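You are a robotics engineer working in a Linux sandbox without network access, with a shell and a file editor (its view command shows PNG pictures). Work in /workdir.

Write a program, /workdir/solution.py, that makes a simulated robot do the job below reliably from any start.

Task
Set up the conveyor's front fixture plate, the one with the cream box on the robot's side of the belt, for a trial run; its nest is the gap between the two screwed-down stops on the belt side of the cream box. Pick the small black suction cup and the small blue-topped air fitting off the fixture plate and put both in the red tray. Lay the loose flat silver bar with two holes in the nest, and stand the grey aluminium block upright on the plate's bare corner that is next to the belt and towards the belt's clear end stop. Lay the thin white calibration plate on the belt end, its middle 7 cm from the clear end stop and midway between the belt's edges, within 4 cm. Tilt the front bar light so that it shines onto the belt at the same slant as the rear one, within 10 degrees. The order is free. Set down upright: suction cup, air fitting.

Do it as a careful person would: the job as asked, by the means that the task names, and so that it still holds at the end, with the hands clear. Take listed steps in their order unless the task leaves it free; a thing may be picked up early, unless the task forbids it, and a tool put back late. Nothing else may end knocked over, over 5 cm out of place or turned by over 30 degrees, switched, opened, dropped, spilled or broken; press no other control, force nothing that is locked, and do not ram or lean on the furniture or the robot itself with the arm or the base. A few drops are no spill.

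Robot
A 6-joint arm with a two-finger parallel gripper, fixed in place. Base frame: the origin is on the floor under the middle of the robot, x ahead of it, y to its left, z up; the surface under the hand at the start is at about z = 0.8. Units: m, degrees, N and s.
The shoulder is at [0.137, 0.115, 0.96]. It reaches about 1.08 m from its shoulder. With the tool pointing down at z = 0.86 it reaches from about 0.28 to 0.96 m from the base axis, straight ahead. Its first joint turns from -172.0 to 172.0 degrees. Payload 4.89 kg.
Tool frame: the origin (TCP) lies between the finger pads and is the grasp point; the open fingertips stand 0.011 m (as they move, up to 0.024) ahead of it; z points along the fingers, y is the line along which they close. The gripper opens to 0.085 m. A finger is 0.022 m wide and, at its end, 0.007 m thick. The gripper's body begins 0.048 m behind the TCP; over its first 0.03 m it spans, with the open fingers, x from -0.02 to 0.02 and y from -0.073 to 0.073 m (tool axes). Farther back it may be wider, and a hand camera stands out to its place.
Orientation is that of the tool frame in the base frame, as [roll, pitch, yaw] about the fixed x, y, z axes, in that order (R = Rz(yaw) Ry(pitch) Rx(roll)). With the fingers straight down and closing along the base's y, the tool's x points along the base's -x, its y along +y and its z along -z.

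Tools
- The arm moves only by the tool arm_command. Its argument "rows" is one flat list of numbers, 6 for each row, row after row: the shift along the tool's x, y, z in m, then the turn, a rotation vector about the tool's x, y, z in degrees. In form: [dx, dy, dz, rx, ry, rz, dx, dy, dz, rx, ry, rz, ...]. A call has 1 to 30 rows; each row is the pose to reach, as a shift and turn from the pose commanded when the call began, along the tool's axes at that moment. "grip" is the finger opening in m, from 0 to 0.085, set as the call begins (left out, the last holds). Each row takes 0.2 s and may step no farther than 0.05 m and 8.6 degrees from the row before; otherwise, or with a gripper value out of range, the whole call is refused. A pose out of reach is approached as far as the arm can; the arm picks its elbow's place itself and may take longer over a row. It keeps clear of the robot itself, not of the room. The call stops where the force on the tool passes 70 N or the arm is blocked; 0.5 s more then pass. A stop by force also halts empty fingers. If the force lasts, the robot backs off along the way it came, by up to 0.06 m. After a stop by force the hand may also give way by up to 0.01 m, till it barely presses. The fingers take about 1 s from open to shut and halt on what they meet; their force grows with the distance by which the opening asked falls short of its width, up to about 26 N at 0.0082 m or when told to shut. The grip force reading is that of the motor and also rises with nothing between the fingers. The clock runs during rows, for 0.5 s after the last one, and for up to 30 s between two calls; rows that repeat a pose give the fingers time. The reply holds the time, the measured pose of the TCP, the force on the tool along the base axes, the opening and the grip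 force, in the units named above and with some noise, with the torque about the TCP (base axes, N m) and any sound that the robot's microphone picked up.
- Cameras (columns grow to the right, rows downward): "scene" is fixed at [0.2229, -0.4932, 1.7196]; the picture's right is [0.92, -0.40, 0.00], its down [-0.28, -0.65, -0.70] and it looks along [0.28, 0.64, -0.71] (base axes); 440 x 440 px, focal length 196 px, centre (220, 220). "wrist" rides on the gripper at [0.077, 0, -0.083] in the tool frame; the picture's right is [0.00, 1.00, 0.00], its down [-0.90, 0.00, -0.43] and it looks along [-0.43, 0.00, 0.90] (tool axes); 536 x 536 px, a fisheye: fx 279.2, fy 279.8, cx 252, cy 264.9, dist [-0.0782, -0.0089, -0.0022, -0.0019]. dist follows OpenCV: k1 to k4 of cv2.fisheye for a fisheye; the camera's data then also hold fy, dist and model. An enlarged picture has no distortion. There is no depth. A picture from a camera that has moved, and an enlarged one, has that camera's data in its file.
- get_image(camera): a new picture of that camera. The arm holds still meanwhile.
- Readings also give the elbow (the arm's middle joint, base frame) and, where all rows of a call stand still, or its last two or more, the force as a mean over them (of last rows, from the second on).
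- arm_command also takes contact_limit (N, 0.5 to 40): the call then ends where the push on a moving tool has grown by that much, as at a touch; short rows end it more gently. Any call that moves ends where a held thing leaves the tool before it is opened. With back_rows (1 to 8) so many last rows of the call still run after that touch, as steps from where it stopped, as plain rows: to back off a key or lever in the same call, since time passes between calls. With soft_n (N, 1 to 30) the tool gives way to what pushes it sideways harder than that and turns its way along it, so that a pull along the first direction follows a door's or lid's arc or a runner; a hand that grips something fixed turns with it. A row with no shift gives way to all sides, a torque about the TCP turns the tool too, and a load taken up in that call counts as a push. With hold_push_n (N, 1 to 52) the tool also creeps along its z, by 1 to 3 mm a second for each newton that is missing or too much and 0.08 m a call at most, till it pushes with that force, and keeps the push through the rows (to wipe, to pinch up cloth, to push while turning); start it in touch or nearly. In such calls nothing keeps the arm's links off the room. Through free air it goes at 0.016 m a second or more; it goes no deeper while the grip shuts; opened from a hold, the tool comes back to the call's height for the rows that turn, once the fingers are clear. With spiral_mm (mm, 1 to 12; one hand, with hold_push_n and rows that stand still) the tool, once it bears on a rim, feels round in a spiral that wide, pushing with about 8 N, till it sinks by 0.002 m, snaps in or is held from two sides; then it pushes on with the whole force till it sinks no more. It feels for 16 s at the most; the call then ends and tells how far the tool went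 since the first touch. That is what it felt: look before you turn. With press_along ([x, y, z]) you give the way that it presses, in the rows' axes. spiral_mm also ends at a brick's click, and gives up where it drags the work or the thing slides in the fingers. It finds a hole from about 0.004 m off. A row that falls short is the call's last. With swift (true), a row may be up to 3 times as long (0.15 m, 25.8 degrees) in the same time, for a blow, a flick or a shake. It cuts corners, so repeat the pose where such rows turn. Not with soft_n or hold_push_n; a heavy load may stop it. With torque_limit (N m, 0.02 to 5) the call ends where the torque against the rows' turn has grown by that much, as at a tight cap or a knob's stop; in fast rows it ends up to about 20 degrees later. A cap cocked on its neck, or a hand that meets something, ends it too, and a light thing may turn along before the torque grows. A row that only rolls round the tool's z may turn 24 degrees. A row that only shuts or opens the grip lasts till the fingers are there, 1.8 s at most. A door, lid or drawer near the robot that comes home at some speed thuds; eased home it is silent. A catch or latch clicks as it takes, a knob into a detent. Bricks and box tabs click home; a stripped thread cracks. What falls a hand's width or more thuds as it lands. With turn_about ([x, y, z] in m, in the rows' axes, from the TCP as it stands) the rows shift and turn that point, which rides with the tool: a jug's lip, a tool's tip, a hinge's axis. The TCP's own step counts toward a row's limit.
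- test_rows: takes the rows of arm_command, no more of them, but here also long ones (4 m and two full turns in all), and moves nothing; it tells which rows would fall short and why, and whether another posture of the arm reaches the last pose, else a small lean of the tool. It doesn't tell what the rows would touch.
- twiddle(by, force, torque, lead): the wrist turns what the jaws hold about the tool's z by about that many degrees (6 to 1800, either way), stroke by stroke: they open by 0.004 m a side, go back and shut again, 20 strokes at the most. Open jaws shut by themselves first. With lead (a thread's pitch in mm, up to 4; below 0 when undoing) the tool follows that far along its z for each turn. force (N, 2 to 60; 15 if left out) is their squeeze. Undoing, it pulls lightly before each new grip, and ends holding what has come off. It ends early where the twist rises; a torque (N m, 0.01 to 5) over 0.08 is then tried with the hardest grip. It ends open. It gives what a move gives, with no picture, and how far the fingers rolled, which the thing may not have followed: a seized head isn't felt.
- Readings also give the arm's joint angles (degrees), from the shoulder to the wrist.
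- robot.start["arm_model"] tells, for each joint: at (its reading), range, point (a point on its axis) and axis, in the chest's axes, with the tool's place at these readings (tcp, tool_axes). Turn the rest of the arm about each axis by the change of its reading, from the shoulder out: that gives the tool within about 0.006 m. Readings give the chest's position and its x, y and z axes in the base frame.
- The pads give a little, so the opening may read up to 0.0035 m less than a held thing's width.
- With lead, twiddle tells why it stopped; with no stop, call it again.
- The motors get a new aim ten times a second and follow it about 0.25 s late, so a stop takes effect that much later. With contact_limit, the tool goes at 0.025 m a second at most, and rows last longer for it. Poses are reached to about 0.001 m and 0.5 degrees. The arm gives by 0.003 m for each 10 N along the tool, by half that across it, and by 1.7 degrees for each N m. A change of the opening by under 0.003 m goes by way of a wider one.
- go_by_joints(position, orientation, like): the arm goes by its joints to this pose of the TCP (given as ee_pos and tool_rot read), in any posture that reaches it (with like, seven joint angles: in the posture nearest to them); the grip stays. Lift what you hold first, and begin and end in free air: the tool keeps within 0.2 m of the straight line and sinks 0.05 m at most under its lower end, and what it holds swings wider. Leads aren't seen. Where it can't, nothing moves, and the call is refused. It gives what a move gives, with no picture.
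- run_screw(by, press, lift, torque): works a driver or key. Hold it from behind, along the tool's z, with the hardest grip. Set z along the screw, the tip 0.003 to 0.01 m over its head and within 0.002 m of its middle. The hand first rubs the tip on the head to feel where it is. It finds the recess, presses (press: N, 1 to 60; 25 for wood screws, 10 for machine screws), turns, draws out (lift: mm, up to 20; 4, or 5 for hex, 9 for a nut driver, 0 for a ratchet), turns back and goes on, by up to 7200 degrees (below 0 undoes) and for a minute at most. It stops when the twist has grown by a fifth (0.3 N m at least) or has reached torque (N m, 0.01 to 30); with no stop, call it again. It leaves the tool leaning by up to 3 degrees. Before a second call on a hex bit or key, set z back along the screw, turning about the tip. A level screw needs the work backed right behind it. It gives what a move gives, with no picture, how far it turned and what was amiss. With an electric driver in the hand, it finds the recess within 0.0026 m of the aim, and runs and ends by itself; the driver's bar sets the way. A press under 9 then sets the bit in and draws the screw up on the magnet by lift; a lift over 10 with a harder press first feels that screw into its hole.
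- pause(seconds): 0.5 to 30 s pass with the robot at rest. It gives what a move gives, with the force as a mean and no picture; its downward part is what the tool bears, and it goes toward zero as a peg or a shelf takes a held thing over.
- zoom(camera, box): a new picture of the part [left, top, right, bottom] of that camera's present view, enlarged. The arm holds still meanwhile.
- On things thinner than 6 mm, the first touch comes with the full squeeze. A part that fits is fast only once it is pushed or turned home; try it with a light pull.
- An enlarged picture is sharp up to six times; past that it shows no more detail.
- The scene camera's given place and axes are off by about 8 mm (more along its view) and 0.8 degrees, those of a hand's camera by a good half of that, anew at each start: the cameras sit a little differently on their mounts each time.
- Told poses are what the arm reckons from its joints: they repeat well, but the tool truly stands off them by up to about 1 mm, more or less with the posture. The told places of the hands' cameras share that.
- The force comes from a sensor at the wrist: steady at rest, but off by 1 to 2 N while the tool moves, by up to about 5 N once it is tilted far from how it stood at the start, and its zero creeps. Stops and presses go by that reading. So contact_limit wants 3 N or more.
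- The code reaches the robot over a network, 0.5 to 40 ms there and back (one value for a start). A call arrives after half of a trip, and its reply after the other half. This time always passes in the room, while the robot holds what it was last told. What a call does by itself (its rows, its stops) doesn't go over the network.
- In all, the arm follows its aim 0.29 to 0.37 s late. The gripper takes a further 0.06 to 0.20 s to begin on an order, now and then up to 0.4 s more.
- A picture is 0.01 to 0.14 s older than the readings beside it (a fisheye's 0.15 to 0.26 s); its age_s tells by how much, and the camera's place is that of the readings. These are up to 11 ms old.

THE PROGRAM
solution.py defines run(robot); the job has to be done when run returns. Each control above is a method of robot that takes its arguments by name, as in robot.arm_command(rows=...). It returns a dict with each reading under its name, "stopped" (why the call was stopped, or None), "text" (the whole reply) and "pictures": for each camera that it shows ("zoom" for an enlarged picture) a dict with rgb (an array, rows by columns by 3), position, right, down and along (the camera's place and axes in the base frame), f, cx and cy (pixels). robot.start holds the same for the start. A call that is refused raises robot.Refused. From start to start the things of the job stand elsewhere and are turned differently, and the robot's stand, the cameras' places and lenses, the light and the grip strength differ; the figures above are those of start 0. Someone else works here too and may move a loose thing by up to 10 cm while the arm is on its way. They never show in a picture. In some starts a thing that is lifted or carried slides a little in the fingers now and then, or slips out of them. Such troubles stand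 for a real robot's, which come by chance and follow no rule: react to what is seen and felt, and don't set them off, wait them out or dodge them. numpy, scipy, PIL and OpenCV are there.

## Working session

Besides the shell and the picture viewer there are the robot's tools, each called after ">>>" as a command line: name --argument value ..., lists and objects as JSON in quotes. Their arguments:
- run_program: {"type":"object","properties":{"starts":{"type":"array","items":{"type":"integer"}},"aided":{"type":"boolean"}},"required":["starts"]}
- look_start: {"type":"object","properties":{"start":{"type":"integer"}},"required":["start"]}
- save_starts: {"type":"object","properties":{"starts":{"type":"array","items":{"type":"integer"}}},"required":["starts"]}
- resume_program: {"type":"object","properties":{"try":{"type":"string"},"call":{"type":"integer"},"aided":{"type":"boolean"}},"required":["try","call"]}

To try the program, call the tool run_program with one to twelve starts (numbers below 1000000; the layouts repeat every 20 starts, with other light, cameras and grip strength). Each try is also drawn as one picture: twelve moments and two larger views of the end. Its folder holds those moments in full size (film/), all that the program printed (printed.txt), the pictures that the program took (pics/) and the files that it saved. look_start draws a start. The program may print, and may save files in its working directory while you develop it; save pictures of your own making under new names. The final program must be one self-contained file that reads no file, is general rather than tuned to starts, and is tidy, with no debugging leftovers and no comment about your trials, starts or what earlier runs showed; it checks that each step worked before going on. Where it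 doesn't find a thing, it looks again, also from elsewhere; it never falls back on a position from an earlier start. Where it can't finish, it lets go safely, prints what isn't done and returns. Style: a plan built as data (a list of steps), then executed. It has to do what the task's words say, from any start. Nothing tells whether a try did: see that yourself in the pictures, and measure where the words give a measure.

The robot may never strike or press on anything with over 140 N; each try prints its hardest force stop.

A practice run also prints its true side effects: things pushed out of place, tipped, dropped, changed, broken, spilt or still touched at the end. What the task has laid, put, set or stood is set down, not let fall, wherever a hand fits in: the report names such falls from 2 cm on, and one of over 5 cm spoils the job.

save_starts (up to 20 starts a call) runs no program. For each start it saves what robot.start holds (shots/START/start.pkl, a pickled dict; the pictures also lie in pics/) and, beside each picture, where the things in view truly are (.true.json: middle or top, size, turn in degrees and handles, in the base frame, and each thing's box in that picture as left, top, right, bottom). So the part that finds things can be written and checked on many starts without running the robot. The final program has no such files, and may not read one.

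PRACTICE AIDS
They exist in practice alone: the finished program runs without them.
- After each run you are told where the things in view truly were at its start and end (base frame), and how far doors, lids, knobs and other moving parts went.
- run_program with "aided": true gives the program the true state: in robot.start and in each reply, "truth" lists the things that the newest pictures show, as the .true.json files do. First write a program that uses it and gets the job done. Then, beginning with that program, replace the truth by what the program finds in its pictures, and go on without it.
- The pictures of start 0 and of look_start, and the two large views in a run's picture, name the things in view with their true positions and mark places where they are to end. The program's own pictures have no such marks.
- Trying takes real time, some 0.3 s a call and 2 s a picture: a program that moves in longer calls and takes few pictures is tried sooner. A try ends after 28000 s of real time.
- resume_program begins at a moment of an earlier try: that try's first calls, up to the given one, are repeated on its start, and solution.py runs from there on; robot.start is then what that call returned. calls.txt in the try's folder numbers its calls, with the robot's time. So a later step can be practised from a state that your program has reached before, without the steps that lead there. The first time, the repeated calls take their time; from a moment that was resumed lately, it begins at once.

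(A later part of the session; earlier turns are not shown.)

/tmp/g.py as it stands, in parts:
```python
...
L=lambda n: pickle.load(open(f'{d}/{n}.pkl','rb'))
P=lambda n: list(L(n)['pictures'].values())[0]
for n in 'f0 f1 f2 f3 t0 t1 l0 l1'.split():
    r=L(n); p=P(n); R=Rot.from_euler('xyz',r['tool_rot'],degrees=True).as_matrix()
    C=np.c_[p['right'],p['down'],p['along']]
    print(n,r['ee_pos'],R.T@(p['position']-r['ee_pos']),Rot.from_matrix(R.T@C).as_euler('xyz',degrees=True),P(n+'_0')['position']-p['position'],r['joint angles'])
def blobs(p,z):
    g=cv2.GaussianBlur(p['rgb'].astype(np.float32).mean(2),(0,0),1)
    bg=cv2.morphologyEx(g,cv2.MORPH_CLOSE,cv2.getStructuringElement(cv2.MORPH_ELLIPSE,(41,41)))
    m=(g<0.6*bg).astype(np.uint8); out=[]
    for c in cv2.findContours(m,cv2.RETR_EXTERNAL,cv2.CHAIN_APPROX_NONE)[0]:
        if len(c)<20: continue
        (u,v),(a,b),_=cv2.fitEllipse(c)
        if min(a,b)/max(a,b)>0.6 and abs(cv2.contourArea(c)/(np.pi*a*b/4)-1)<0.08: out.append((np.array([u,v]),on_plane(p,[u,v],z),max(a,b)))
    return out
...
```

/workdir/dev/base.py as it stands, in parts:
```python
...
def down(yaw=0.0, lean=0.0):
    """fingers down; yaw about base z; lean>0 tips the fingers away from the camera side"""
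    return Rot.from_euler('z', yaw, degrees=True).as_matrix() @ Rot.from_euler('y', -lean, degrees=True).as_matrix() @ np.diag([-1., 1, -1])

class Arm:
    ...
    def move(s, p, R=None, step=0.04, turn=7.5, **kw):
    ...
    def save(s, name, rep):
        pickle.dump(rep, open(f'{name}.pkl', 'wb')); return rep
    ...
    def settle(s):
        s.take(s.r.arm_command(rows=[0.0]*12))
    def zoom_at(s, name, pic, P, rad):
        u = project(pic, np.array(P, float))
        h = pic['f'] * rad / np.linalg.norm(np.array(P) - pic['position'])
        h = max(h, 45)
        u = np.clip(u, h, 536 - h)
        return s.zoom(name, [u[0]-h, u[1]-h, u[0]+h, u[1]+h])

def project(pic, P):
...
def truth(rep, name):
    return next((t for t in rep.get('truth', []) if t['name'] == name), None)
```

```bash
cd /workdir && python3 - <<'E'
import re
s=open('/tmp/g.py').read()
i=s.index("for n in 'f0 f1"); j=s.index('def blobs')
s=s[:i]+"""for n in 'f0 f1 f2 f3 t0 t1 l0 l1'.split():
    p=P(n); print(n,L(n).keys(),p['position'],P(n+'_0')['position']-p['position'])
"""+s[j:]
open('/tmp/g.py','w').write(s)
E
python3 /tmp/g.py
```

```text
f0 dict_keys(['stopped', 'text', 'taken', 'truth', 'pictures']) [ 0.6227 -0.0508  1.3026] [0. 0. 0.]
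f1 dict_keys(['stopped', 'text', 'taken', 'truth', 'pictures']) [ 0.7389 -0.0776  1.3034] [0. 0. 0.]
f2 dict_keys(['stopped', 'text', 'taken', 'truth', 'pictures']) [ 0.74   -0.0249  1.2832] [0. 0. 0.]
f3 dict_keys(['stopped', 'text', 'taken', 'truth', 'pictures']) [ 0.8151 -0.087   1.2829] [0. 0. 0.]
t0 dict_keys(['stopped', 'text', 'taken', 'truth', 'pictures']) [ 0.2827 -0.1607  1.0328] [0. 0. 0.]
t1 dict_keys(['stopped', 'text', 'taken', 'truth', 'pictures']) [ 0.3723 -0.0005  1.0322] [0. 0. 0.]
l0 dict_keys(['stopped', 'text', 'taken', 'truth', 'pictures']) [0.8394 0.0386 1.1239] [0. 0. 0.]
l1 dict_keys(['stopped', 'text', 'taken', 'truth', 'pictures']) [0.6582 0.3554 1.2406] [0. 0. 0.]
f0_1
   (array([391.3169, 463.502 ]), array([0.7419, 0.019 , 1.09  ]), 8.189166069030762)
   (array([108.3873, 461.    ]), array([ 0.7405, -0.1038,  1.09  ]), 7.419415473937988)
   (array([398., 420.]), array([0.7211, 0.0193, 1.09  ]), 8.613621711730957)
   (array([104.1392, 417.4783]), array([ 0.7198, -0.1036,  1.09  ]), 8.696857452392578)
   (array([387.01  , 378.3425]), array([0.7025, 0.0125, 1.09  ]), 19.236223220825195)
   (array([125.1129, 376.3418]), array([ 0.7015, -0.0933,  1.09  ]), 18.86873435974121)
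   (array([108.4425, 165.4487]), array([ 0.6244, -0.0927,  1.09  ]), 24.681713104248047)
   (array([417.5089, 155.1114]), array([0.6213, 0.0132, 1.09  ]), 25.596567153930664)
f1_1
   (array([313., 466.]), array([0.6187, 0.0139, 1.09  ]), 15.649526596069336)
   (array([152.2089, 464.861 ]), array([0.7002, 0.0129, 1.09  ]), 14.574687004089355)
   (array([362.4471, 226.6513]), array([ 0.6216, -0.0922,  1.09  ]), 22.970510482788086)
   (array([172.0913, 225.6413]), array([ 0.6993, -0.0928,  1.09  ]), 21.229276657104492)
   (array([ 97., 187.]), array([ 0.7301, -0.1062,  1.09  ]), 10.758480072021484)
   (array([ 44.5293, 186.8475]), array([ 0.7508, -0.1063,  1.09  ]), 10.444523811340332)
   (array([218.944 ,  35.2772]), array([ 0.6878, -0.1515,  1.09  ]), 16.912630081176758)
f2_1
   (array([455.3967, 474.6033]), array([ 0.7048, -0.0975,  1.09  ]), 7.440549850463867)
   (array([369.2154, 473.7671]), array([ 0.628 , -0.0968,  1.09  ]), 8.309035301208496)
   (array([445.5023, 332.191 ]), array([0.7056, 0.0079, 1.09  ]), 12.484843254089355)
   (array([329.1428, 331.0343]), array([0.6247, 0.0085, 1.09  ]), 13.430275917053223)
   (array([398., 221.]), array([0.6823, 0.0626, 1.09  ]), 8.892609596252441)
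   (array([350.0806, 221.394 ]), array([0.6538, 0.0625, 1.09  ]), 9.71334457397461)
f3_1
   (array([441.4726, 390.761 ]), array([ 0.6257, -0.0984,  1.09  ]), 16.270204544067383)
   (array([ 86.5315, 269.7818]), array([0.6654, 0.0496, 1.09  ]), 10.780861854553223)
   (array([469.2776, 244.8201]), array([ 0.7023, -0.099 ,  1.09  ]), 19.16490364074707)
   (array([ 76.6241, 207.2179]), array([0.6937, 0.0496, 1.09  ]), 12.101422309875488)
   (array([193.5747, 201.8501]), array([0.7034, 0.0061, 1.09  ]), 21.21021842956543)
   (array([522.3154, 158.9249]), array([ 0.7412, -0.1125,  1.09  ]), 9.276988983154297)
   (array([180.571, 100.776]), array([0.7425, 0.0086, 1.09  ]), 12.347675323486328)
   (array([177.216 ,  41.8221]), array([0.7629, 0.0084, 1.09  ]), 13.196005821228027)
   (array([ 8.2489, 11.19  ]), array([0.7637, 0.0617, 1.09  ]), 26.05875587463379)
```

```bash
cd /workdir && cat > dev/g0.py <<'E'
import sys; sys.path.insert(0,'dev')
from base import *
from scipy.optimize import least_squares
np.set_printoptions(precision=4,suppress=True)
d='runs/004_start0'
L=lambda n,d=d: pickle.load(open(f'{d}/{n}.pkl','rb'))
P=lambda n,d=d: list(L(n,d)['pictures'].values())[0]
def corr(p,x):
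    C=np.c_[p['right'],p['down'],p['along']]; q=dict(p)
    q['position']=p['position']+C@x[:3]; C=C@Rot.from_rotvec(x[3:6]).as_matrix()
    q['right'],q['down'],q['along']=C.T; return q
# A near -y, B near +y, C far -y, D far +y, stops: E,F(-y) G,H(+y); plate screws I,J
obs={'f0_1':dict(A=(108.44,165.45),B=(417.51,155.11),C=(125.11,376.34),D=(387.01,378.34),E=(104.14,417.48),F=(108.39,461),G=(398,420),H=(391.3,463.5)),
'f1_1':dict(A=(362.45,226.65),B=(313,466),C=(172.09,225.64),D=(152.21,464.86),E=(97,187),F=(44.53,186.85)),
'f2_1':dict(A=(369.22,473.77),B=(329.14,331.03),C=(455.4,474.6),D=(445.5,332.19),I=(350.08,221.39),J=(398,221)),
'f3_1':dict(A=(441.47,390.76),C=(469.28,244.82),D=(193.57,201.85),I=(86.53,269.78),J=(76.62,207.22),E=(522.3,158.9),G=(180.57,100.78),H=(177.2,41.8))}
pics={n:P(n) for n in obs}; names='ABCDEFGHIJ'
def res(x):
    X=x[6:].reshape(-1,3); r=[x[:3]/0.005*0.3,x[3:6]/0.008*0.3]
    for n,o in obs.items():
        q=corr(pics[n],x)
        for k,u in o.items(): r.append(project(q,X[names.index(k)])-u-0.5)
    return np.concatenate(r)
s=least_squares(res,np.r_[np.zeros(6),np.tile([0.7,-0.05,1.08],10)])
X0=s.x[:6]
def ortho(p,x0,x1,y0,y1,z,res=0.0004,grid=0.02):
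    xs=np.arange(x0,x1,res); ys=np.arange(y0,y1,res)
    G=np.stack([*np.meshgrid(xs,ys,indexing='ij'),np.full((len(xs),len(ys)),z)],-1)
    uv=(project(p,G)-0.5).astype(np.float32); im=cv2.remap(p['rgb'],uv[...,0],uv[...,1],cv2.INTER_CUBIC)[...,::-1].copy()
    for x in np.arange(np.ceil(x0/grid)*grid,x1,grid):
        cv2.putText(im,f'{x:.2f}',(0,int((x-x0)/res)+4),0,0.35,(0,0,255))
        for y in np.arange(np.ceil(y0/grid)*grid,y1,grid):
            cv2.circle(im,(int(round((y-y0)/res)),int(round((x-x0)/res))),1,(0,0,255),-1)
    for y in np.arange(np.ceil(y0/grid)*grid,y1,grid): cv2.putText(im,f'{y:.2f}',(int((y-y0)/res)-14,10),0,0.35,(0,0,255))
    return im
if __name__=='__main__':
    print(s.x[:3],np.degrees(s.x[3:6]),np.sqrt(np.mean(s.fun**2)))
    print(np.sqrt(np.diag(np.linalg.inv(s.jac.T@s.jac)))[:9]*0.3)
    for k,X in zip(names,s.x[6:].reshape(-1,3)): print(k,X)
    a=ortho(corr(P('f1_0'),X0),0.58,0.80,-0.22,0.12,1.05)
    b=ortho(corr(P('f2'),X0),0.74,1.02,-0.36,-0.02,1.017)
    cv2.imwrite('v/a.png',np.vstack([a[:,:850],b[:,:850]]))
E
python3 dev/g0.py
```

```text
[-0.0021 -0.0046 -0.0007] [-0.2064 -0.0501 -0.5628] 0.12556810062464033
[0.0003 0.0021 0.0045 0.0012 0.001  0.0008 0.0001 0.0001 0.0049]
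A [ 0.6213 -0.0971  1.082 ]
B [0.6173 0.0121 1.082 ]
C [ 0.7012 -0.0971  1.082 ]
D [0.7011 0.0122 1.082 ]
E [ 0.732  -0.1139  1.0567]
F [ 0.756  -0.1139  1.0566]
G [0.732  0.0278 1.0565]
H [0.756  0.0277 1.0567]
I [0.6285 0.0864 1.0411]
J [0.664  0.0869 1.0409]
```

View /workdir/v/a.png

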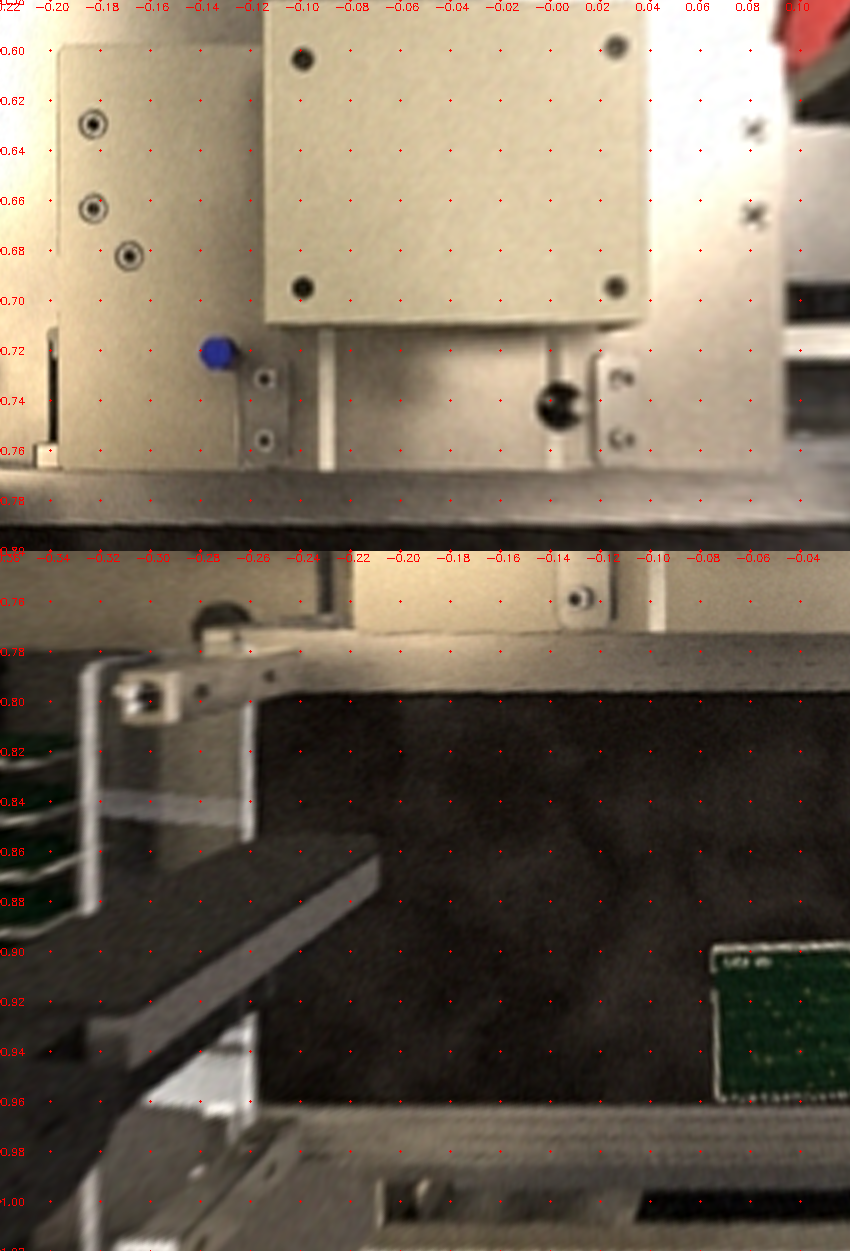

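```bash
cd /workdir && cat dev/base.py > solution.py; cat >> solution.py <<'E'
def run(robot):
    a = Arm(robot)
    o = np.array(truth(robot.start,'belt end')['top']) - [0.886,-0.205,1.017]
    Z=np.zeros(3)
    w=robot.start['pictures']['wrist']
    mt=a.R.T@(w['position']-a.p); mR=a.R.T@np.c_[w['right'],w['down'],w['along']]
    def view(name, p, yaw, lean, targets, off=o, raw=False):
        r=a.move(np.array(p)+off, down(yaw,lean)); a.settle()
        if 'out of reach' in r['text']: print(name,'OUT OF REACH')
        a.save(name+'_r', a.last)
        pic=dict(w); pic['position']=a.p+a.R@mt; pic['right'],pic['down'],pic['along']=(a.R@mR).T
        if raw: a.pic(name)
        for i,(P,rad) in enumerate(targets): a.zoom_at(f'{name}_{i}', pic, np.array(P)+off, rad)
    view('t0',[0.46,-0.13,1.10],0,0,[([0.38,-0.13,0.8],0.19)],Z,True)
    view('t1',[0.46,0.15,1.10],0,0,[([0.38,0.15,0.8],0.19)],Z,True)
    a.move([0.46,0.05,1.25])
    view('o0',[0.60,-0.07,1.28],0,5,[([0.68,-0.07,1.09],0.2)],Z,True)
    F=[([0.69,-0.05,1.06],0.15)]
    view('f0',[0.74,-0.05,1.22],0,30,F)
    view('f1',[0.72,0.03,1.2],80,5,F)
    view('f2',[0.72,-0.12,1.2],-90,5,F)
    view('b0',[0.84,-0.2,1.2],0,30,[([0.886,-0.22,1.02],0.13)])
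    a.move(np.array([0.78,0.05,1.2])+o,down(30,40))
    view('l0',[0.86,0.17,1.2],75,55,[([0.895,0.33,1.1],0.14)])
    a.move(np.array([0.76,0.2,1.22])+o,down(30,40))
    view('l1',[0.78,0.357,1.22],0,40,[([0.85,0.357,1.1],0.13)])
    view('l2',[0.75,0.357,1.19],0,50,[([0.85,0.357,1.1],0.13)])
E
cp solution.py dev/survey.py
```

```text
(no output)
```

>>> run_program --starts '[1,2,3,4,5,7,8,9,14,15]' --aided true

```text
start 1: the program ran to its end; ended at 42 s after 36 calls; force stops 0; side effects: none; picture: runs/005_start1/film.png
truly, at the start (base frame, m): reject tray top [0.47, 0.368, 0.802], turned -155.0 degrees; push-in air fitting middle [0.809, -0.12, 1.06], turned -93.0 degrees; aluminium sample block middle [0.381, 0.053, 0.823], turned 178.0 degrees; front fixture plate corner top [0.78, -0.112, 1.05], turned -90.0 degrees; front bar light middle [0.856, 0.407, 1.113], turned to 5.0 degrees (shut 0.0, open 75.0); spare stop block middle [0.5, -0.026, 0.804], turned -90.0 degrees; front fixture nest top [0.79, 0.008, 1.052], turned -90.0 degrees; dotted calibration plate middle [0.365, -0.121, 0.802], turned -89.0 degrees; belt end top [0.936, -0.155, 1.017], turned -90.0 degrees
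truly, at the end (base frame, m): reject tray top [0.47, 0.368, 0.802], turned -155.0 degrees; aluminium sample block middle [0.381, 0.053, 0.823], turned 178.0 degrees; front fixture plate corner top [0.78, -0.112, 1.05], turned -90.0 degrees; front bar light middle [0.856, 0.407, 1.113], turned to 5.0 degrees (shut 0.0, open 75.0); front fixture nest top [0.79, 0.008, 1.052], turned -90.0 degrees; dotted calibration plate middle [0.365, -0.121, 0.802], turned -89.0 degrees; belt end top [0.936, -0.155, 1.017], turned -90.0 degrees; rear bar light middle [1.034, 0.406, 1.113], turned to 42.0 degrees (shut 0.0, open 75.0)
truly, parts that move: front bar light turns from 0 (shut) to 75 (open) degrees: 5 at the start, 5 to 5 on the way, 5 at the end; front fixture plate slides from 0 (shut) to 932 (open) mm: 0 at the start, 0 to 0 on the way, 0 at the end; belt start button slides from 0 (shut) to 3 (open) mm: -0 at the start, -0 to -0 on the way, -0 at the end; front drag chain bend slides from 0 (shut) to 468 (open) mm: 0 at the start, 0 to 0 on the way, 0 at the end; belt stop button slides from 0 (shut) to 3 (open) mm: -0 at the start, -0 to -0 on the way, -0 at the end; main switch turns from 0 (shut) to 90 (open) degrees: 90 at the start, 90 to 90 on the way, 90 at the end; rear board pusher slides from 0 (shut) to 92 (open) mm: 0 at the start, 0 to 0 on the way, 0 at the end; rear fixture plate slides from 0 (shut) to 932 (open) mm: 0 at the start, 0 to 0 on the way, 0 at the end

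start 2: the program ran to its end; ended at 41 s after 36 calls; force stops 0; side effects: none; picture: runs/005_start2/film.png
truly, at the start (base frame, m): reject tray top [0.395, 0.219, 0.802], turned -37.0 degrees; aluminium sample block middle [0.299, -0.079, 0.823], turned -15.0 degrees; front fixture plate corner top [0.73, -0.212, 1.05], turned -90.0 degrees; front bar light middle [0.806, 0.307, 1.113], turned to 5.0 degrees (shut 0.0, open 75.0); spare stop block middle [0.365, -0.128, 0.804], turned 18.0 degrees; front fixture nest top [0.74, -0.092, 1.052], turned -90.0 degrees; dotted calibration plate middle [0.275, -0.25, 0.802], turned -90.0 degrees; belt end top [0.886, -0.255, 1.017], turned -90.0 degrees; front fixture plate middle [0.69, -0.101, 1.0], slid to 0.0 (shut 0.0, open 0.932)
truly, at the end (base frame, m): reject tray top [0.395, 0.219, 0.802], turned -37.0 degrees; aluminium sample block middle [0.299, -0.079, 0.823], turned -15.0 degrees; front fixture plate corner top [0.73, -0.212, 1.05], turned -90.0 degrees; front bar light middle [0.806, 0.307, 1.113], turned to 5.0 degrees (shut 0.0, open 75.0); front fixture nest top [0.74, -0.092, 1.052], turned -90.0 degrees; dotted calibration plate middle [0.275, -0.25, 0.802], turned -90.0 degrees; belt end top [0.886, -0.255, 1.017], turned -90.0 degrees; rear bar light middle [0.984, 0.306, 1.113], turned to 42.0 degrees (shut 0.0, open 75.0); circuit board middle [0.934, -0.065, 1.018], turned -89.0 degrees
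truly, parts that move: front bar light turns from 0 (shut) to 75 (open) degrees: 5 at the start, 5 to 5 on the way, 5 at the end; front fixture plate slides from 0 (shut) to 932 (open) mm: 0 at the start, 0 to 0 on the way, 0 at the end; front drag chain bend slides from 0 (shut) to 468 (open) mm: 0 at the start, 0 to 0 on the way, 0 at the end; front board pusher slides from 0 (shut) to 92 (open) mm: 0 at the start, 0 to 0 on the way, 0 at the end; rear board pusher slides from 0 (shut) to 92 (open) mm: 0 at the start, 0 to 0 on the way, 0 at the end; rear fixture plate slides from 0 (shut) to 932 (open) mm: 0 at the start, 0 to 0 on the way, 0 at the end; rear bar light turns from 0 (shut) to 75 (open) degrees: 42 at the start, 42 to 42 on the way, 42 at the end; rear drag chain bend slides from 0 (shut) to 468 (open) mm: 0 at the start, 0 to 0 on the way, 0 at the end

start 3: the program ran to its end; ended at 42 s after 36 calls; force stops 0; side effects: none; picture: runs/005_start3/film.png
truly, at the start (base frame, m): reject tray top [0.437, 0.216, 0.802], turned -175.0 degrees; aluminium sample block middle [0.43, 0.047, 0.823], turned -87.0 degrees; front fixture plate corner top [0.73, -0.162, 1.05], turned -90.0 degrees; front bar light middle [0.806, 0.357, 1.113], turned to 5.0 degrees (shut 0.0, open 75.0); spare stop block middle [0.407, -0.082, 0.804], turned -20.0 degrees; front fixture nest top [0.74, -0.042, 1.052], turned -90.0 degrees; dotted calibration plate middle [0.275, -0.2, 0.802], turned -90.0 degrees; belt end top [0.886, -0.205, 1.017], turned -90.0 degrees
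truly, at the end (base frame, m): reject tray top [0.437, 0.216, 0.802], turned -175.0 degrees; aluminium sample block middle [0.43, 0.047, 0.823], turned -87.0 degrees; front fixture plate corner top [0.73, -0.162, 1.05], turned -90.0 degrees; front bar light middle [0.806, 0.357, 1.113], turned to 5.0 degrees (shut 0.0, open 75.0); spare stop block middle [0.407, -0.082, 0.804], turned -20.0 degrees; front fixture nest top [0.74, -0.042, 1.052], turned -90.0 degrees; dotted calibration plate middle [0.275, -0.2, 0.802], turned -90.0 degrees; belt end top [0.886, -0.205, 1.017], turned -90.0 degrees; rear bar light middle [0.984, 0.356, 1.113], turned to 42.0 degrees (shut 0.0, open 75.0); circuit board middle [0.934, -0.015, 1.018], turned -89.0 degrees
truly, parts that move: front bar light turns from 0 (shut) to 75 (open) degrees: 5 at the start, 5 to 5 on the way, 5 at the end; front fixture plate slides from 0 (shut) to 932 (open) mm: 0 at the start, 0 to 0 on the way, 0 at the end; front drag chain bend slides from 0 (shut) to 468 (open) mm: 0 at the start, 0 to 0 on the way, 0 at the end; belt start button slides from 0 (shut) to 3 (open) mm: -0 at the start, -0 to -0 on the way, -0 at the end; main switch turns from 0 (shut) to 90 (open) degrees: 90 at the start, 90 to 90 on the way, 90 at the end; rear board pusher slides from 0 (shut) to 92 (open) mm: 0 at the start, 0 to 0 on the way, 0 at the end; rear fixture plate slides from 0 (shut) to 932 (open) mm: 0 at the start, 0 to 0 on the way, 0 at the end; rear bar light turns from 0 (shut) to 75 (open) degrees: 42 at the start, 42 to 42 on the way, 42 at the end

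start 4: the program ran to its end; ended at 42 s after 36 calls; force stops 0; side effects: none; picture: runs/005_start4/film.png
truly, at the start (base frame, m): reject tray top [0.294, 0.126, 0.802], turned -178.0 degrees; aluminium sample block middle [0.401, -0.036, 0.823], turned 84.0 degrees; front fixture plate corner top [0.73, -0.212, 1.05], turned -90.0 degrees; front bar light middle [0.806, 0.307, 1.113], turned to 5.0 degrees (shut 0.0, open 75.0); spare stop block middle [0.428, -0.197, 0.804], turned 128.0 degrees; front fixture nest top [0.74, -0.092, 1.052], turned -90.0 degrees; dotted calibration plate middle [0.306, -0.234, 0.802], turned 0.0 degrees; belt end top [0.886, -0.255, 1.017], turned -90.0 degrees; front fixture plate middle [0.69, -0.101, 1.0], slid to 0.0 (shut 0.0, open 0.932)
truly, at the end (base frame, m): reject tray top [0.294, 0.126, 0.802], turned -178.0 degrees; aluminium sample block middle [0.401, -0.036, 0.823], turned 84.0 degrees; front fixture plate corner top [0.73, -0.212, 1.05], turned -90.0 degrees; front bar light middle [0.806, 0.307, 1.113], turned to 5.0 degrees (shut 0.0, open 75.0); spare stop block middle [0.428, -0.197, 0.804], turned 128.0 degrees; front fixture nest top [0.74, -0.092, 1.052], turned -90.0 degrees; dotted calibration plate middle [0.306, -0.234, 0.802], turned 0.0 degrees; belt end top [0.886, -0.255, 1.017], turned -90.0 degrees; rear bar light middle [0.984, 0.306, 1.113], turned to 42.0 degrees (shut 0.0, open 75.0)
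truly, parts that move: front bar light turns from 0 (shut) to 75 (open) degrees: 5 at the start, 5 to 5 on the way, 5 at the end; front fixture plate slides from 0 (shut) to 932 (open) mm: 0 at the start, 0 to 0 on the way, 0 at the end; front drag chain bend slides from 0 (shut) to 468 (open) mm: 0 at the start, 0 to 0 on the way, 0 at the end; front board pusher slides from 0 (shut) to 92 (open) mm: 0 at the start, 0 to 0 on the way, 0 at the end; rear board pusher slides from 0 (shut) to 92 (open) mm: 0 at the start, 0 to 0 on the way, 0 at the end; rear fixture plate slides from 0 (shut) to 932 (open) mm: 0 at the start, 0 to 0 on the way, 0 at the end; rear bar light turns from 0 (shut) to 75 (open) degrees: 42 at the start, 42 to 42 on the way, 42 at the end; rear drag chain bend slides from 0 (shut) to 468 (open) mm: 0 at the start, 0 to 0 on the way, 0 at the end

start 5: the program ran to its end; ended at 41 s after 36 calls; force stops 0; side effects: none; picture: runs/005_start5/film.png
truly, at the start (base frame, m): reject tray top [0.27, 0.188, 0.802], turned 115.0 degrees; push-in air fitting middle [0.706, -0.245, 1.06], turned 154.0 degrees; aluminium sample block middle [0.392, -0.064, 0.823], turned 67.0 degrees; front fixture plate corner top [0.73, -0.262, 1.05], turned -90.0 degrees; front bar light middle [0.806, 0.257, 1.113], turned to 5.0 degrees (shut 0.0, open 75.0); spare stop block middle [0.371, -0.167, 0.804], turned -67.0 degrees; front fixture nest top [0.74, -0.142, 1.052], turned -90.0 degrees; dotted calibration plate middle [0.288, -0.249, 0.802], turned -91.0 degrees; belt end top [0.886, -0.305, 1.017], turned -90.0 degrees
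truly, at the end (base frame, m): reject tray top [0.27, 0.188, 0.802], turned 115.0 degrees; aluminium sample block middle [0.392, -0.064, 0.823], turned 67.0 degrees; front fixture plate corner top [0.73, -0.262, 1.05], turned -90.0 degrees; front bar light middle [0.806, 0.257, 1.113], turned to 5.0 degrees (shut 0.0, open 75.0); spare stop block middle [0.371, -0.167, 0.804], turned -67.0 degrees; front fixture nest top [0.74, -0.142, 1.052], turned -90.0 degrees; dotted calibration plate middle [0.288, -0.249, 0.802], turned -91.0 degrees; belt end top [0.886, -0.305, 1.017], turned -90.0 degrees; rear bar light middle [0.984, 0.256, 1.113], turned to 42.0 degrees (shut 0.0, open 75.0); circuit board middle [0.934, -0.115, 1.018], turned -89.0 degrees
truly, parts that move: front bar light turns from 0 (shut) to 75 (open) degrees: 5 at the start, 5 to 5 on the way, 5 at the end; front fixture plate slides from 0 (shut) to 932 (open) mm: 0 at the start, 0 to 0 on the way, 0 at the end; front drag chain bend slides from 0 (shut) to 468 (open) mm: 0 at the start, 0 to 0 on the way, 0 at the end; rear board pusher slides from 0 (shut) to 92 (open) mm: 0 at the start, 0 to 0 on the way, 0 at the end; rear fixture plate slides from 0 (shut) to 932 (open) mm: 0 at the start, 0 to 0 on the way, 0 at the end; rear bar light turns from 0 (shut) to 75 (open) degrees: 42 at the start, 42 to 42 on the way, 42 at the end; rear drag chain bend slides from 0 (shut) to 468 (open) mm: 0 at the start, 0 to 0 on the way, 0 at the end

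start 7: the program ran to its end; ended at 41 s after 36 calls; force stops 0; side effects: none; picture: runs/005_start7/film.png
truly, at the start (base frame, m): spare suction cup middle [0.761, -0.123, 1.062], turned -71.0 degrees; reject tray top [0.345, 0.215, 0.802], turned 113.0 degrees; aluminium sample block middle [0.41, -0.005, 0.823], turned 155.0 degrees; front fixture plate corner top [0.73, -0.212, 1.05], turned -90.0 degrees; front bar light middle [0.806, 0.307, 1.113], turned to 5.0 degrees (shut 0.0, open 75.0); spare stop block middle [0.374, -0.144, 0.804], turned 5.0 degrees; dotted calibration plate middle [0.337, -0.256, 0.802], turned -179.0 degrees; belt end top [0.886, -0.255, 1.017], turned -90.0 degrees; front fixture plate middle [0.69, -0.101, 1.0], slid to 0.0 (shut 0.0, open 0.932)
truly, at the end (base frame, m): reject tray top [0.345, 0.215, 0.802], turned 113.0 degrees; aluminium sample block middle [0.41, -0.005, 0.823], turned 155.0 degrees; front fixture plate corner top [0.73, -0.212, 1.05], turned -90.0 degrees; front bar light middle [0.806, 0.307, 1.113], turned to 5.0 degrees (shut 0.0, open 75.0); spare stop block middle [0.374, -0.144, 0.804], turned 5.0 degrees; dotted calibration plate middle [0.337, -0.256, 0.802], turned -179.0 degrees; belt end top [0.886, -0.255, 1.017], turned -90.0 degrees; rear bar light middle [0.984, 0.306, 1.113], turned to 42.0 degrees (shut 0.0, open 75.0); circuit board middle [0.934, -0.065, 1.018], turned -89.0 degrees
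truly, parts that move: front bar light turns from 0 (shut) to 75 (open) degrees: 5 at the start, 5 to 5 on the way, 5 at the end; front fixture plate slides from 0 (shut) to 932 (open) mm: 0 at the start, 0 to 0 on the way, 0 at the end; front drag chain bend slides from 0 (shut) to 468 (open) mm: 0 at the start, 0 to 0 on the way, 0 at the end; front board pusher slides from 0 (shut) to 92 (open) mm: 0 at the start, 0 to 0 on the way, 0 at the end; rear board pusher slides from 0 (shut) to 92 (open) mm: 0 at the start, 0 to 0 on the way, 0 at the end; rear fixture plate slides from 0 (shut) to 932 (open) mm: 0 at the start, 0 to 0 on the way, 0 at the end; rear bar light turns from 0 (shut) to 75 (open) degrees: 42 at the start, 42 to 42 on the way, 42 at the end; rear drag chain bend slides from 0 (shut) to 468 (open) mm: 0 at the start, 0 to 0 on the way, 0 at the end

start 8: the program ran to its end; ended at 43 s after 36 calls; force stops 0; side effects: none; picture: runs/005_start8/film.png
truly, at the start (base frame, m): reject tray top [0.311, 0.39, 0.802], turned -90.0 degrees; aluminium sample block middle [0.34, 0.065, 0.823], turned -10.0 degrees; front fixture plate corner top [0.78, -0.112, 1.05], turned -90.0 degrees; front bar light middle [0.856, 0.407, 1.113], turned to 5.0 degrees (shut 0.0, open 75.0); spare stop block middle [0.494, -0.052, 0.804], turned 54.0 degrees; front fixture nest top [0.79, 0.008, 1.052], turned -90.0 degrees; dotted calibration plate middle [0.325, -0.15, 0.802], turned -90.0 degrees; belt end top [0.936, -0.155, 1.017], turned -90.0 degrees
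truly, at the end (base frame, m): reject tray top [0.311, 0.39, 0.802], turned -90.0 degrees; aluminium sample block middle [0.34, 0.065, 0.823], turned -10.0 degrees; front fixture plate corner top [0.78, -0.112, 1.05], turned -90.0 degrees; front bar light middle [0.856, 0.407, 1.113], turned to 5.0 degrees (shut 0.0, open 75.0); spare stop block middle [0.494, -0.052, 0.804], turned 54.0 degrees; front fixture nest top [0.79, 0.008, 1.052], turned -90.0 degrees; dotted calibration plate middle [0.325, -0.15, 0.802], turned -90.0 degrees; belt end top [0.936, -0.155, 1.017], turned -90.0 degrees; rear bar light middle [1.034, 0.406, 1.113], turned to 42.0 degrees (shut 0.0, open 75.0); circuit board middle [0.984, 0.035, 1.018], turned -89.0 degrees
truly, parts that move: front bar light turns from 0 (shut) to 75 (open) degrees: 5 at the start, 5 to 5 on the way, 5 at the end; front fixture plate slides from 0 (shut) to 932 (open) mm: 0 at the start, 0 to 0 on the way, 0 at the end; belt start button slides from 0 (shut) to 3 (open) mm: -0 at the start, -0 to -0 on the way, -0 at the end; front drag chain bend slides from 0 (shut) to 468 (open) mm: 0 at the start, 0 to 0 on the way, 0 at the end; belt stop button slides from 0 (shut) to 3 (open) mm: -0 at the start, -0 to -0 on the way, -0 at the end; main switch turns from 0 (shut) to 90 (open) degrees: 90 at the start, 90 to 90 on the way, 90 at the end; rear board pusher slides from 0 (shut) to 92 (open) mm: 0 at the start, 0 to 0 on the way, 0 at the end; rear fixture plate slides from 0 (shut) to 932 (open) mm: 0 at the start, 0 to 0 on the way, 0 at the end

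start 9: the program ran to its end; ended at 40 s after 36 calls; force stops 0; side effects: none; picture: runs/005_start9/film.png
truly, at the start (base frame, m): reject tray top [0.436, 0.254, 0.802], turned 85.0 degrees; push-in air fitting middle [0.687, -0.13, 1.06], turned 61.0 degrees; aluminium sample block middle [0.423, 0.065, 0.823], turned 112.0 degrees; front fixture plate corner top [0.73, -0.162, 1.05], turned -90.0 degrees; front bar light middle [0.806, 0.357, 1.113], turned to 5.0 degrees (shut 0.0, open 75.0); spare stop block middle [0.393, -0.128, 0.804], turned 53.0 degrees; front fixture nest top [0.74, -0.042, 1.052], turned -90.0 degrees; dotted calibration plate middle [0.275, -0.2, 0.802], turned -90.0 degrees; belt end top [0.886, -0.205, 1.017], turned -90.0 degrees
truly, at the end (base frame, m): reject tray top [0.436, 0.254, 0.802], turned 85.0 degrees; aluminium sample block middle [0.423, 0.065, 0.823], turned 112.0 degrees; front fixture plate corner top [0.73, -0.162, 1.05], turned -90.0 degrees; front bar light middle [0.806, 0.357, 1.113], turned to 5.0 degrees (shut 0.0, open 75.0); spare stop block middle [0.393, -0.128, 0.804], turned 53.0 degrees; front fixture nest top [0.74, -0.042, 1.052], turned -90.0 degrees; dotted calibration plate middle [0.275, -0.2, 0.802], turned -90.0 degrees; belt end top [0.886, -0.205, 1.017], turned -90.0 degrees; rear bar light middle [0.984, 0.356, 1.113], turned to 42.0 degrees (shut 0.0, open 75.0); circuit board middle [0.934, -0.015, 1.018], turned -89.0 degrees
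truly, parts that move: front bar light turns from 0 (shut) to 75 (open) degrees: 5 at the start, 5 to 5 on the way, 5 at the end; front fixture plate slides from 0 (shut) to 932 (open) mm: 0 at the start, 0 to 0 on the way, 0 at the end; front drag chain bend slides from 0 (shut) to 468 (open) mm: 0 at the start, 0 to 0 on the way, 0 at the end; belt start button slides from 0 (shut) to 3 (open) mm: -0 at the start, -0 to -0 on the way, -0 at the end; main switch turns from 0 (shut) to 90 (open) degrees: 90 at the start, 90 to 90 on the way, 90 at the end; rear board pusher slides from 0 (shut) to 92 (open) mm: 0 at the start, 0 to 0 on the way, 0 at the end; rear fixture plate slides from 0 (shut) to 932 (open) mm: 0 at the start, 0 to 0 on the way, 0 at the end; rear bar light turns from 0 (shut) to 75 (open) degrees: 42 at the start, 42 to 42 on the way, 42 at the end

start 14: the program ran to its end; ended at 43 s after 36 calls; force stops 0; side effects: none; picture: runs/005_start14/film.png
truly, at the start (base frame, m): reject tray top [0.332, 0.097, 0.802], turned -11.0 degrees; push-in air fitting middle [0.762, -0.288, 1.06], turned 101.0 degrees; aluminium sample block middle [0.376, -0.047, 0.823], turned -6.0 degrees; front fixture plate corner top [0.73, -0.262, 1.05], turned -90.0 degrees; front bar light middle [0.806, 0.257, 1.113], turned to 5.0 degrees (shut 0.0, open 75.0); spare stop block middle [0.361, -0.185, 0.804], turned 93.0 degrees; dotted calibration plate middle [0.275, -0.3, 0.802], turned -90.0 degrees; belt end top [0.886, -0.305, 1.017], turned -90.0 degrees
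truly, at the end (base frame, m): reject tray top [0.332, 0.097, 0.802], turned -11.0 degrees; aluminium sample block middle [0.376, -0.047, 0.823], turned -6.0 degrees; front fixture plate corner top [0.73, -0.262, 1.05], turned -90.0 degrees; front bar light middle [0.806, 0.257, 1.113], turned to 5.0 degrees (shut 0.0, open 75.0); spare stop block middle [0.361, -0.185, 0.804], turned 93.0 degrees; dotted calibration plate middle [0.275, -0.3, 0.802], turned -90.0 degrees; belt end top [0.886, -0.305, 1.017], turned -90.0 degrees; rear bar light middle [0.984, 0.256, 1.113], turned to 42.0 degrees (shut 0.0, open 75.0); circuit board middle [0.934, -0.115, 1.018], turned -89.0 degrees
truly, parts that move: front bar light turns from 0 (shut) to 75 (open) degrees: 5 at the start, 5 to 5 on the way, 5 at the end; front fixture plate slides from 0 (shut) to 932 (open) mm: 0 at the start, 0 to 0 on the way, 0 at the end; front drag chain bend slides from 0 (shut) to 468 (open) mm: 0 at the start, 0 to 0 on the way, 0 at the end; rear board pusher slides from 0 (shut) to 92 (open) mm: 0 at the start, 0 to 0 on the way, 0 at the end; rear fixture plate slides from 0 (shut) to 932 (open) mm: 0 at the start, 0 to 0 on the way, 0 at the end; rear bar light turns from 0 (shut) to 75 (open) degrees: 42 at the start, 42 to 42 on the way, 42 at the end; rear drag chain bend slides from 0 (shut) to 468 (open) mm: 0 at the start, 0 to 0 on the way, 0 at the end

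start 15: the program ran to its end; ended at 39 s after 36 calls; force stops 0; side effects: none; picture: runs/005_start15/film.png
truly, at the start (base frame, m): reject tray top [0.4, 0.126, 0.802], turned -14.0 degrees; push-in air fitting middle [0.7, -0.153, 1.06], turned 34.0 degrees; aluminium sample block middle [0.387, -0.028, 0.823], turned 22.0 degrees; front fixture plate corner top [0.73, -0.162, 1.05], turned -90.0 degrees; front bar light middle [0.806, 0.357, 1.113], turned to 5.0 degrees (shut 0.0, open 75.0); spare stop block middle [0.356, -0.139, 0.804], turned -72.0 degrees; front fixture nest top [0.74, -0.042, 1.052], turned -90.0 degrees; dotted calibration plate middle [0.275, -0.2, 0.802], turned -90.0 degrees; belt end top [0.886, -0.205, 1.017], turned -90.0 degrees
truly, at the end (base frame, m): reject tray top [0.4, 0.126, 0.802], turned -14.0 degrees; aluminium sample block middle [0.387, -0.028, 0.823], turned 22.0 degrees; front fixture plate corner top [0.73, -0.162, 1.05], turned -90.0 degrees; front bar light middle [0.806, 0.357, 1.113], turned to 5.0 degrees (shut 0.0, open 75.0); spare stop block middle [0.356, -0.139, 0.804], turned -72.0 degrees; front fixture nest top [0.74, -0.042, 1.052], turned -90.0 degrees; dotted calibration plate middle [0.275, -0.2, 0.802], turned -90.0 degrees; belt end top [0.886, -0.205, 1.017], turned -90.0 degrees; rear bar light middle [0.984, 0.356, 1.113], turned to 42.0 degrees (shut 0.0, open 75.0); circuit board middle [0.934, -0.015, 1.018], turned -89.0 degrees
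truly, parts that move: front bar light turns from 0 (shut) to 75 (open) degrees: 5 at the start, 5 to 5 on the way, 5 at the end; front fixture plate slides from 0 (shut) to 932 (open) mm: 0 at the start, 0 to 0 on the way, 0 at the end; front drag chain bend slides from 0 (shut) to 468 (open) mm: 0 at the start, 0 to 0 on the way, 0 at the end; belt start button slides from 0 (shut) to 3 (open) mm: -0 at the start, -0 to -0 on the way, -0 at the end; main switch turns from 0 (shut) to 90 (open) degrees: 90 at the start, 90 to 90 on the way, 90 at the end; rear board pusher slides from 0 (shut) to 92 (open) mm: 0 at the start, 0 to 0 on the way, 0 at the end; rear fixture plate slides from 0 (shut) to 932 (open) mm: 0 at the start, 0 to 0 on the way, 0 at the end; rear bar light turns from 0 (shut) to 75 (open) degrees: 42 at the start, 42 to 42 on the way, 42 at the end
```

```bash
cd /workdir; cat > dev/pmm.py <<'E'
import cv2,sys,numpy as np,pickle,glob,re
# usage: pmm.py out cols size files...
out,cols,size=sys.argv[1],int(sys.argv[2]),int(sys.argv[3])
ims=[]
for f in sys.argv[4:]:
    im=list(pickle.load(open(f,'rb'))['pictures'].values())[0]['rgb'][...,::-1].copy()
    im=cv2.resize(im,(size,size),interpolation=cv2.INTER_CUBIC if size>im.shape[0] else cv2.INTER_AREA)
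    cv2.putText(im,f[5:-4],(3,12),0,0.45,(0,255,255),1); ims.append(im)
while len(ims)%cols: ims.append(np.zeros_like(ims[0]))
cv2.imwrite(out,np.vstack([np.hstack(ims[i:i+cols]) for i in range(0,len(ims),cols)]))
E
python3 dev/pmm.py v/a.png 4 380 runs/005_start*/f1_0.pkl runs/005_start1/{f0_0,f2_0}.pkl;  python3 dev/pmm.py v/b.png 4 380 runs/005_start*/t0_0.pkl runs/005_start1/{o0_0,b0_0}.pkl; python3 dev/pmm.py v/c.png 3 500 runs/005_start{2,15}/{l0_0,l1_0,l2_0}.pkl
python3 - <<'E'
import pickle,glob,numpy as np
for d in sorted(glob.glob('runs/005_*')):
    T={}
    for f in sorted(glob.glob(d+'/*.pkl')):
        for t in pickle.load(open(f,'rb')).get('truth',[]): T.setdefault(t['name'],set()).add(tuple(t.get('centre',t.get('top'))))
    o=np.array(list(T['belt end'])[0])-[0.886,-0.205,1.017]
    print(d,[(np.array(list(T.get(n,[(0,0,0)])))-o).round(3).tolist() for n in('spare suction cup','push-in air fitting','circuit board')],[n for n in T if len(T[n])>1])
E
```

```text
runs/005_start1 [[[0.732, -0.074, 1.062]], [[0.759, -0.17, 1.06]], [[0.934, -0.015, 1.018]]] ['reject tray']
runs/005_start14 [[[0.731, -0.005, 1.063]], [[0.762, -0.188, 1.06]], [[0.934, -0.015, 1.018]]] ['reject tray']
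runs/005_start15 [[[0.755, -0.076, 1.063]], [[0.7, -0.153, 1.06]], [[0.934, -0.015, 1.018]]] ['reject tray']
runs/005_start2 [[[0.737, -0.035, 1.062]], [[0.758, -0.142, 1.06]], [[0.934, -0.015, 1.018]]] ['reject tray']
runs/005_start3 [[[0.752, -0.038, 1.062]], [[0.735, -0.139, 1.06]], [[0.934, -0.015, 1.018]]] ['reject tray']
runs/005_start4 [[[0.75, -0.049, 1.062]], [[0.751, -0.151, 1.06]], [[0.934, -0.015, 1.018]]] ['reject tray']
runs/005_start5 [[[0.755, 0.01, 1.064]], [[0.706, -0.145, 1.06]], [[0.934, -0.015, 1.018]]] ['reject tray']
runs/005_start7 [[[0.761, -0.073, 1.062]], [[0.72, -0.13, 1.06]], [[0.934, -0.015, 1.018]]] ['reject tray']
runs/005_start8 [[[0.727, -0.006, 1.063]], [[0.704, -0.171, 1.06]], [[0.934, -0.015, 1.018]]] ['reject tray']
runs/005_start9 [[[0.751, -0.005, 1.063]], [[0.687, -0.13, 1.06]], [[0.934, -0.015, 1.018]]] ['reject tray']
```

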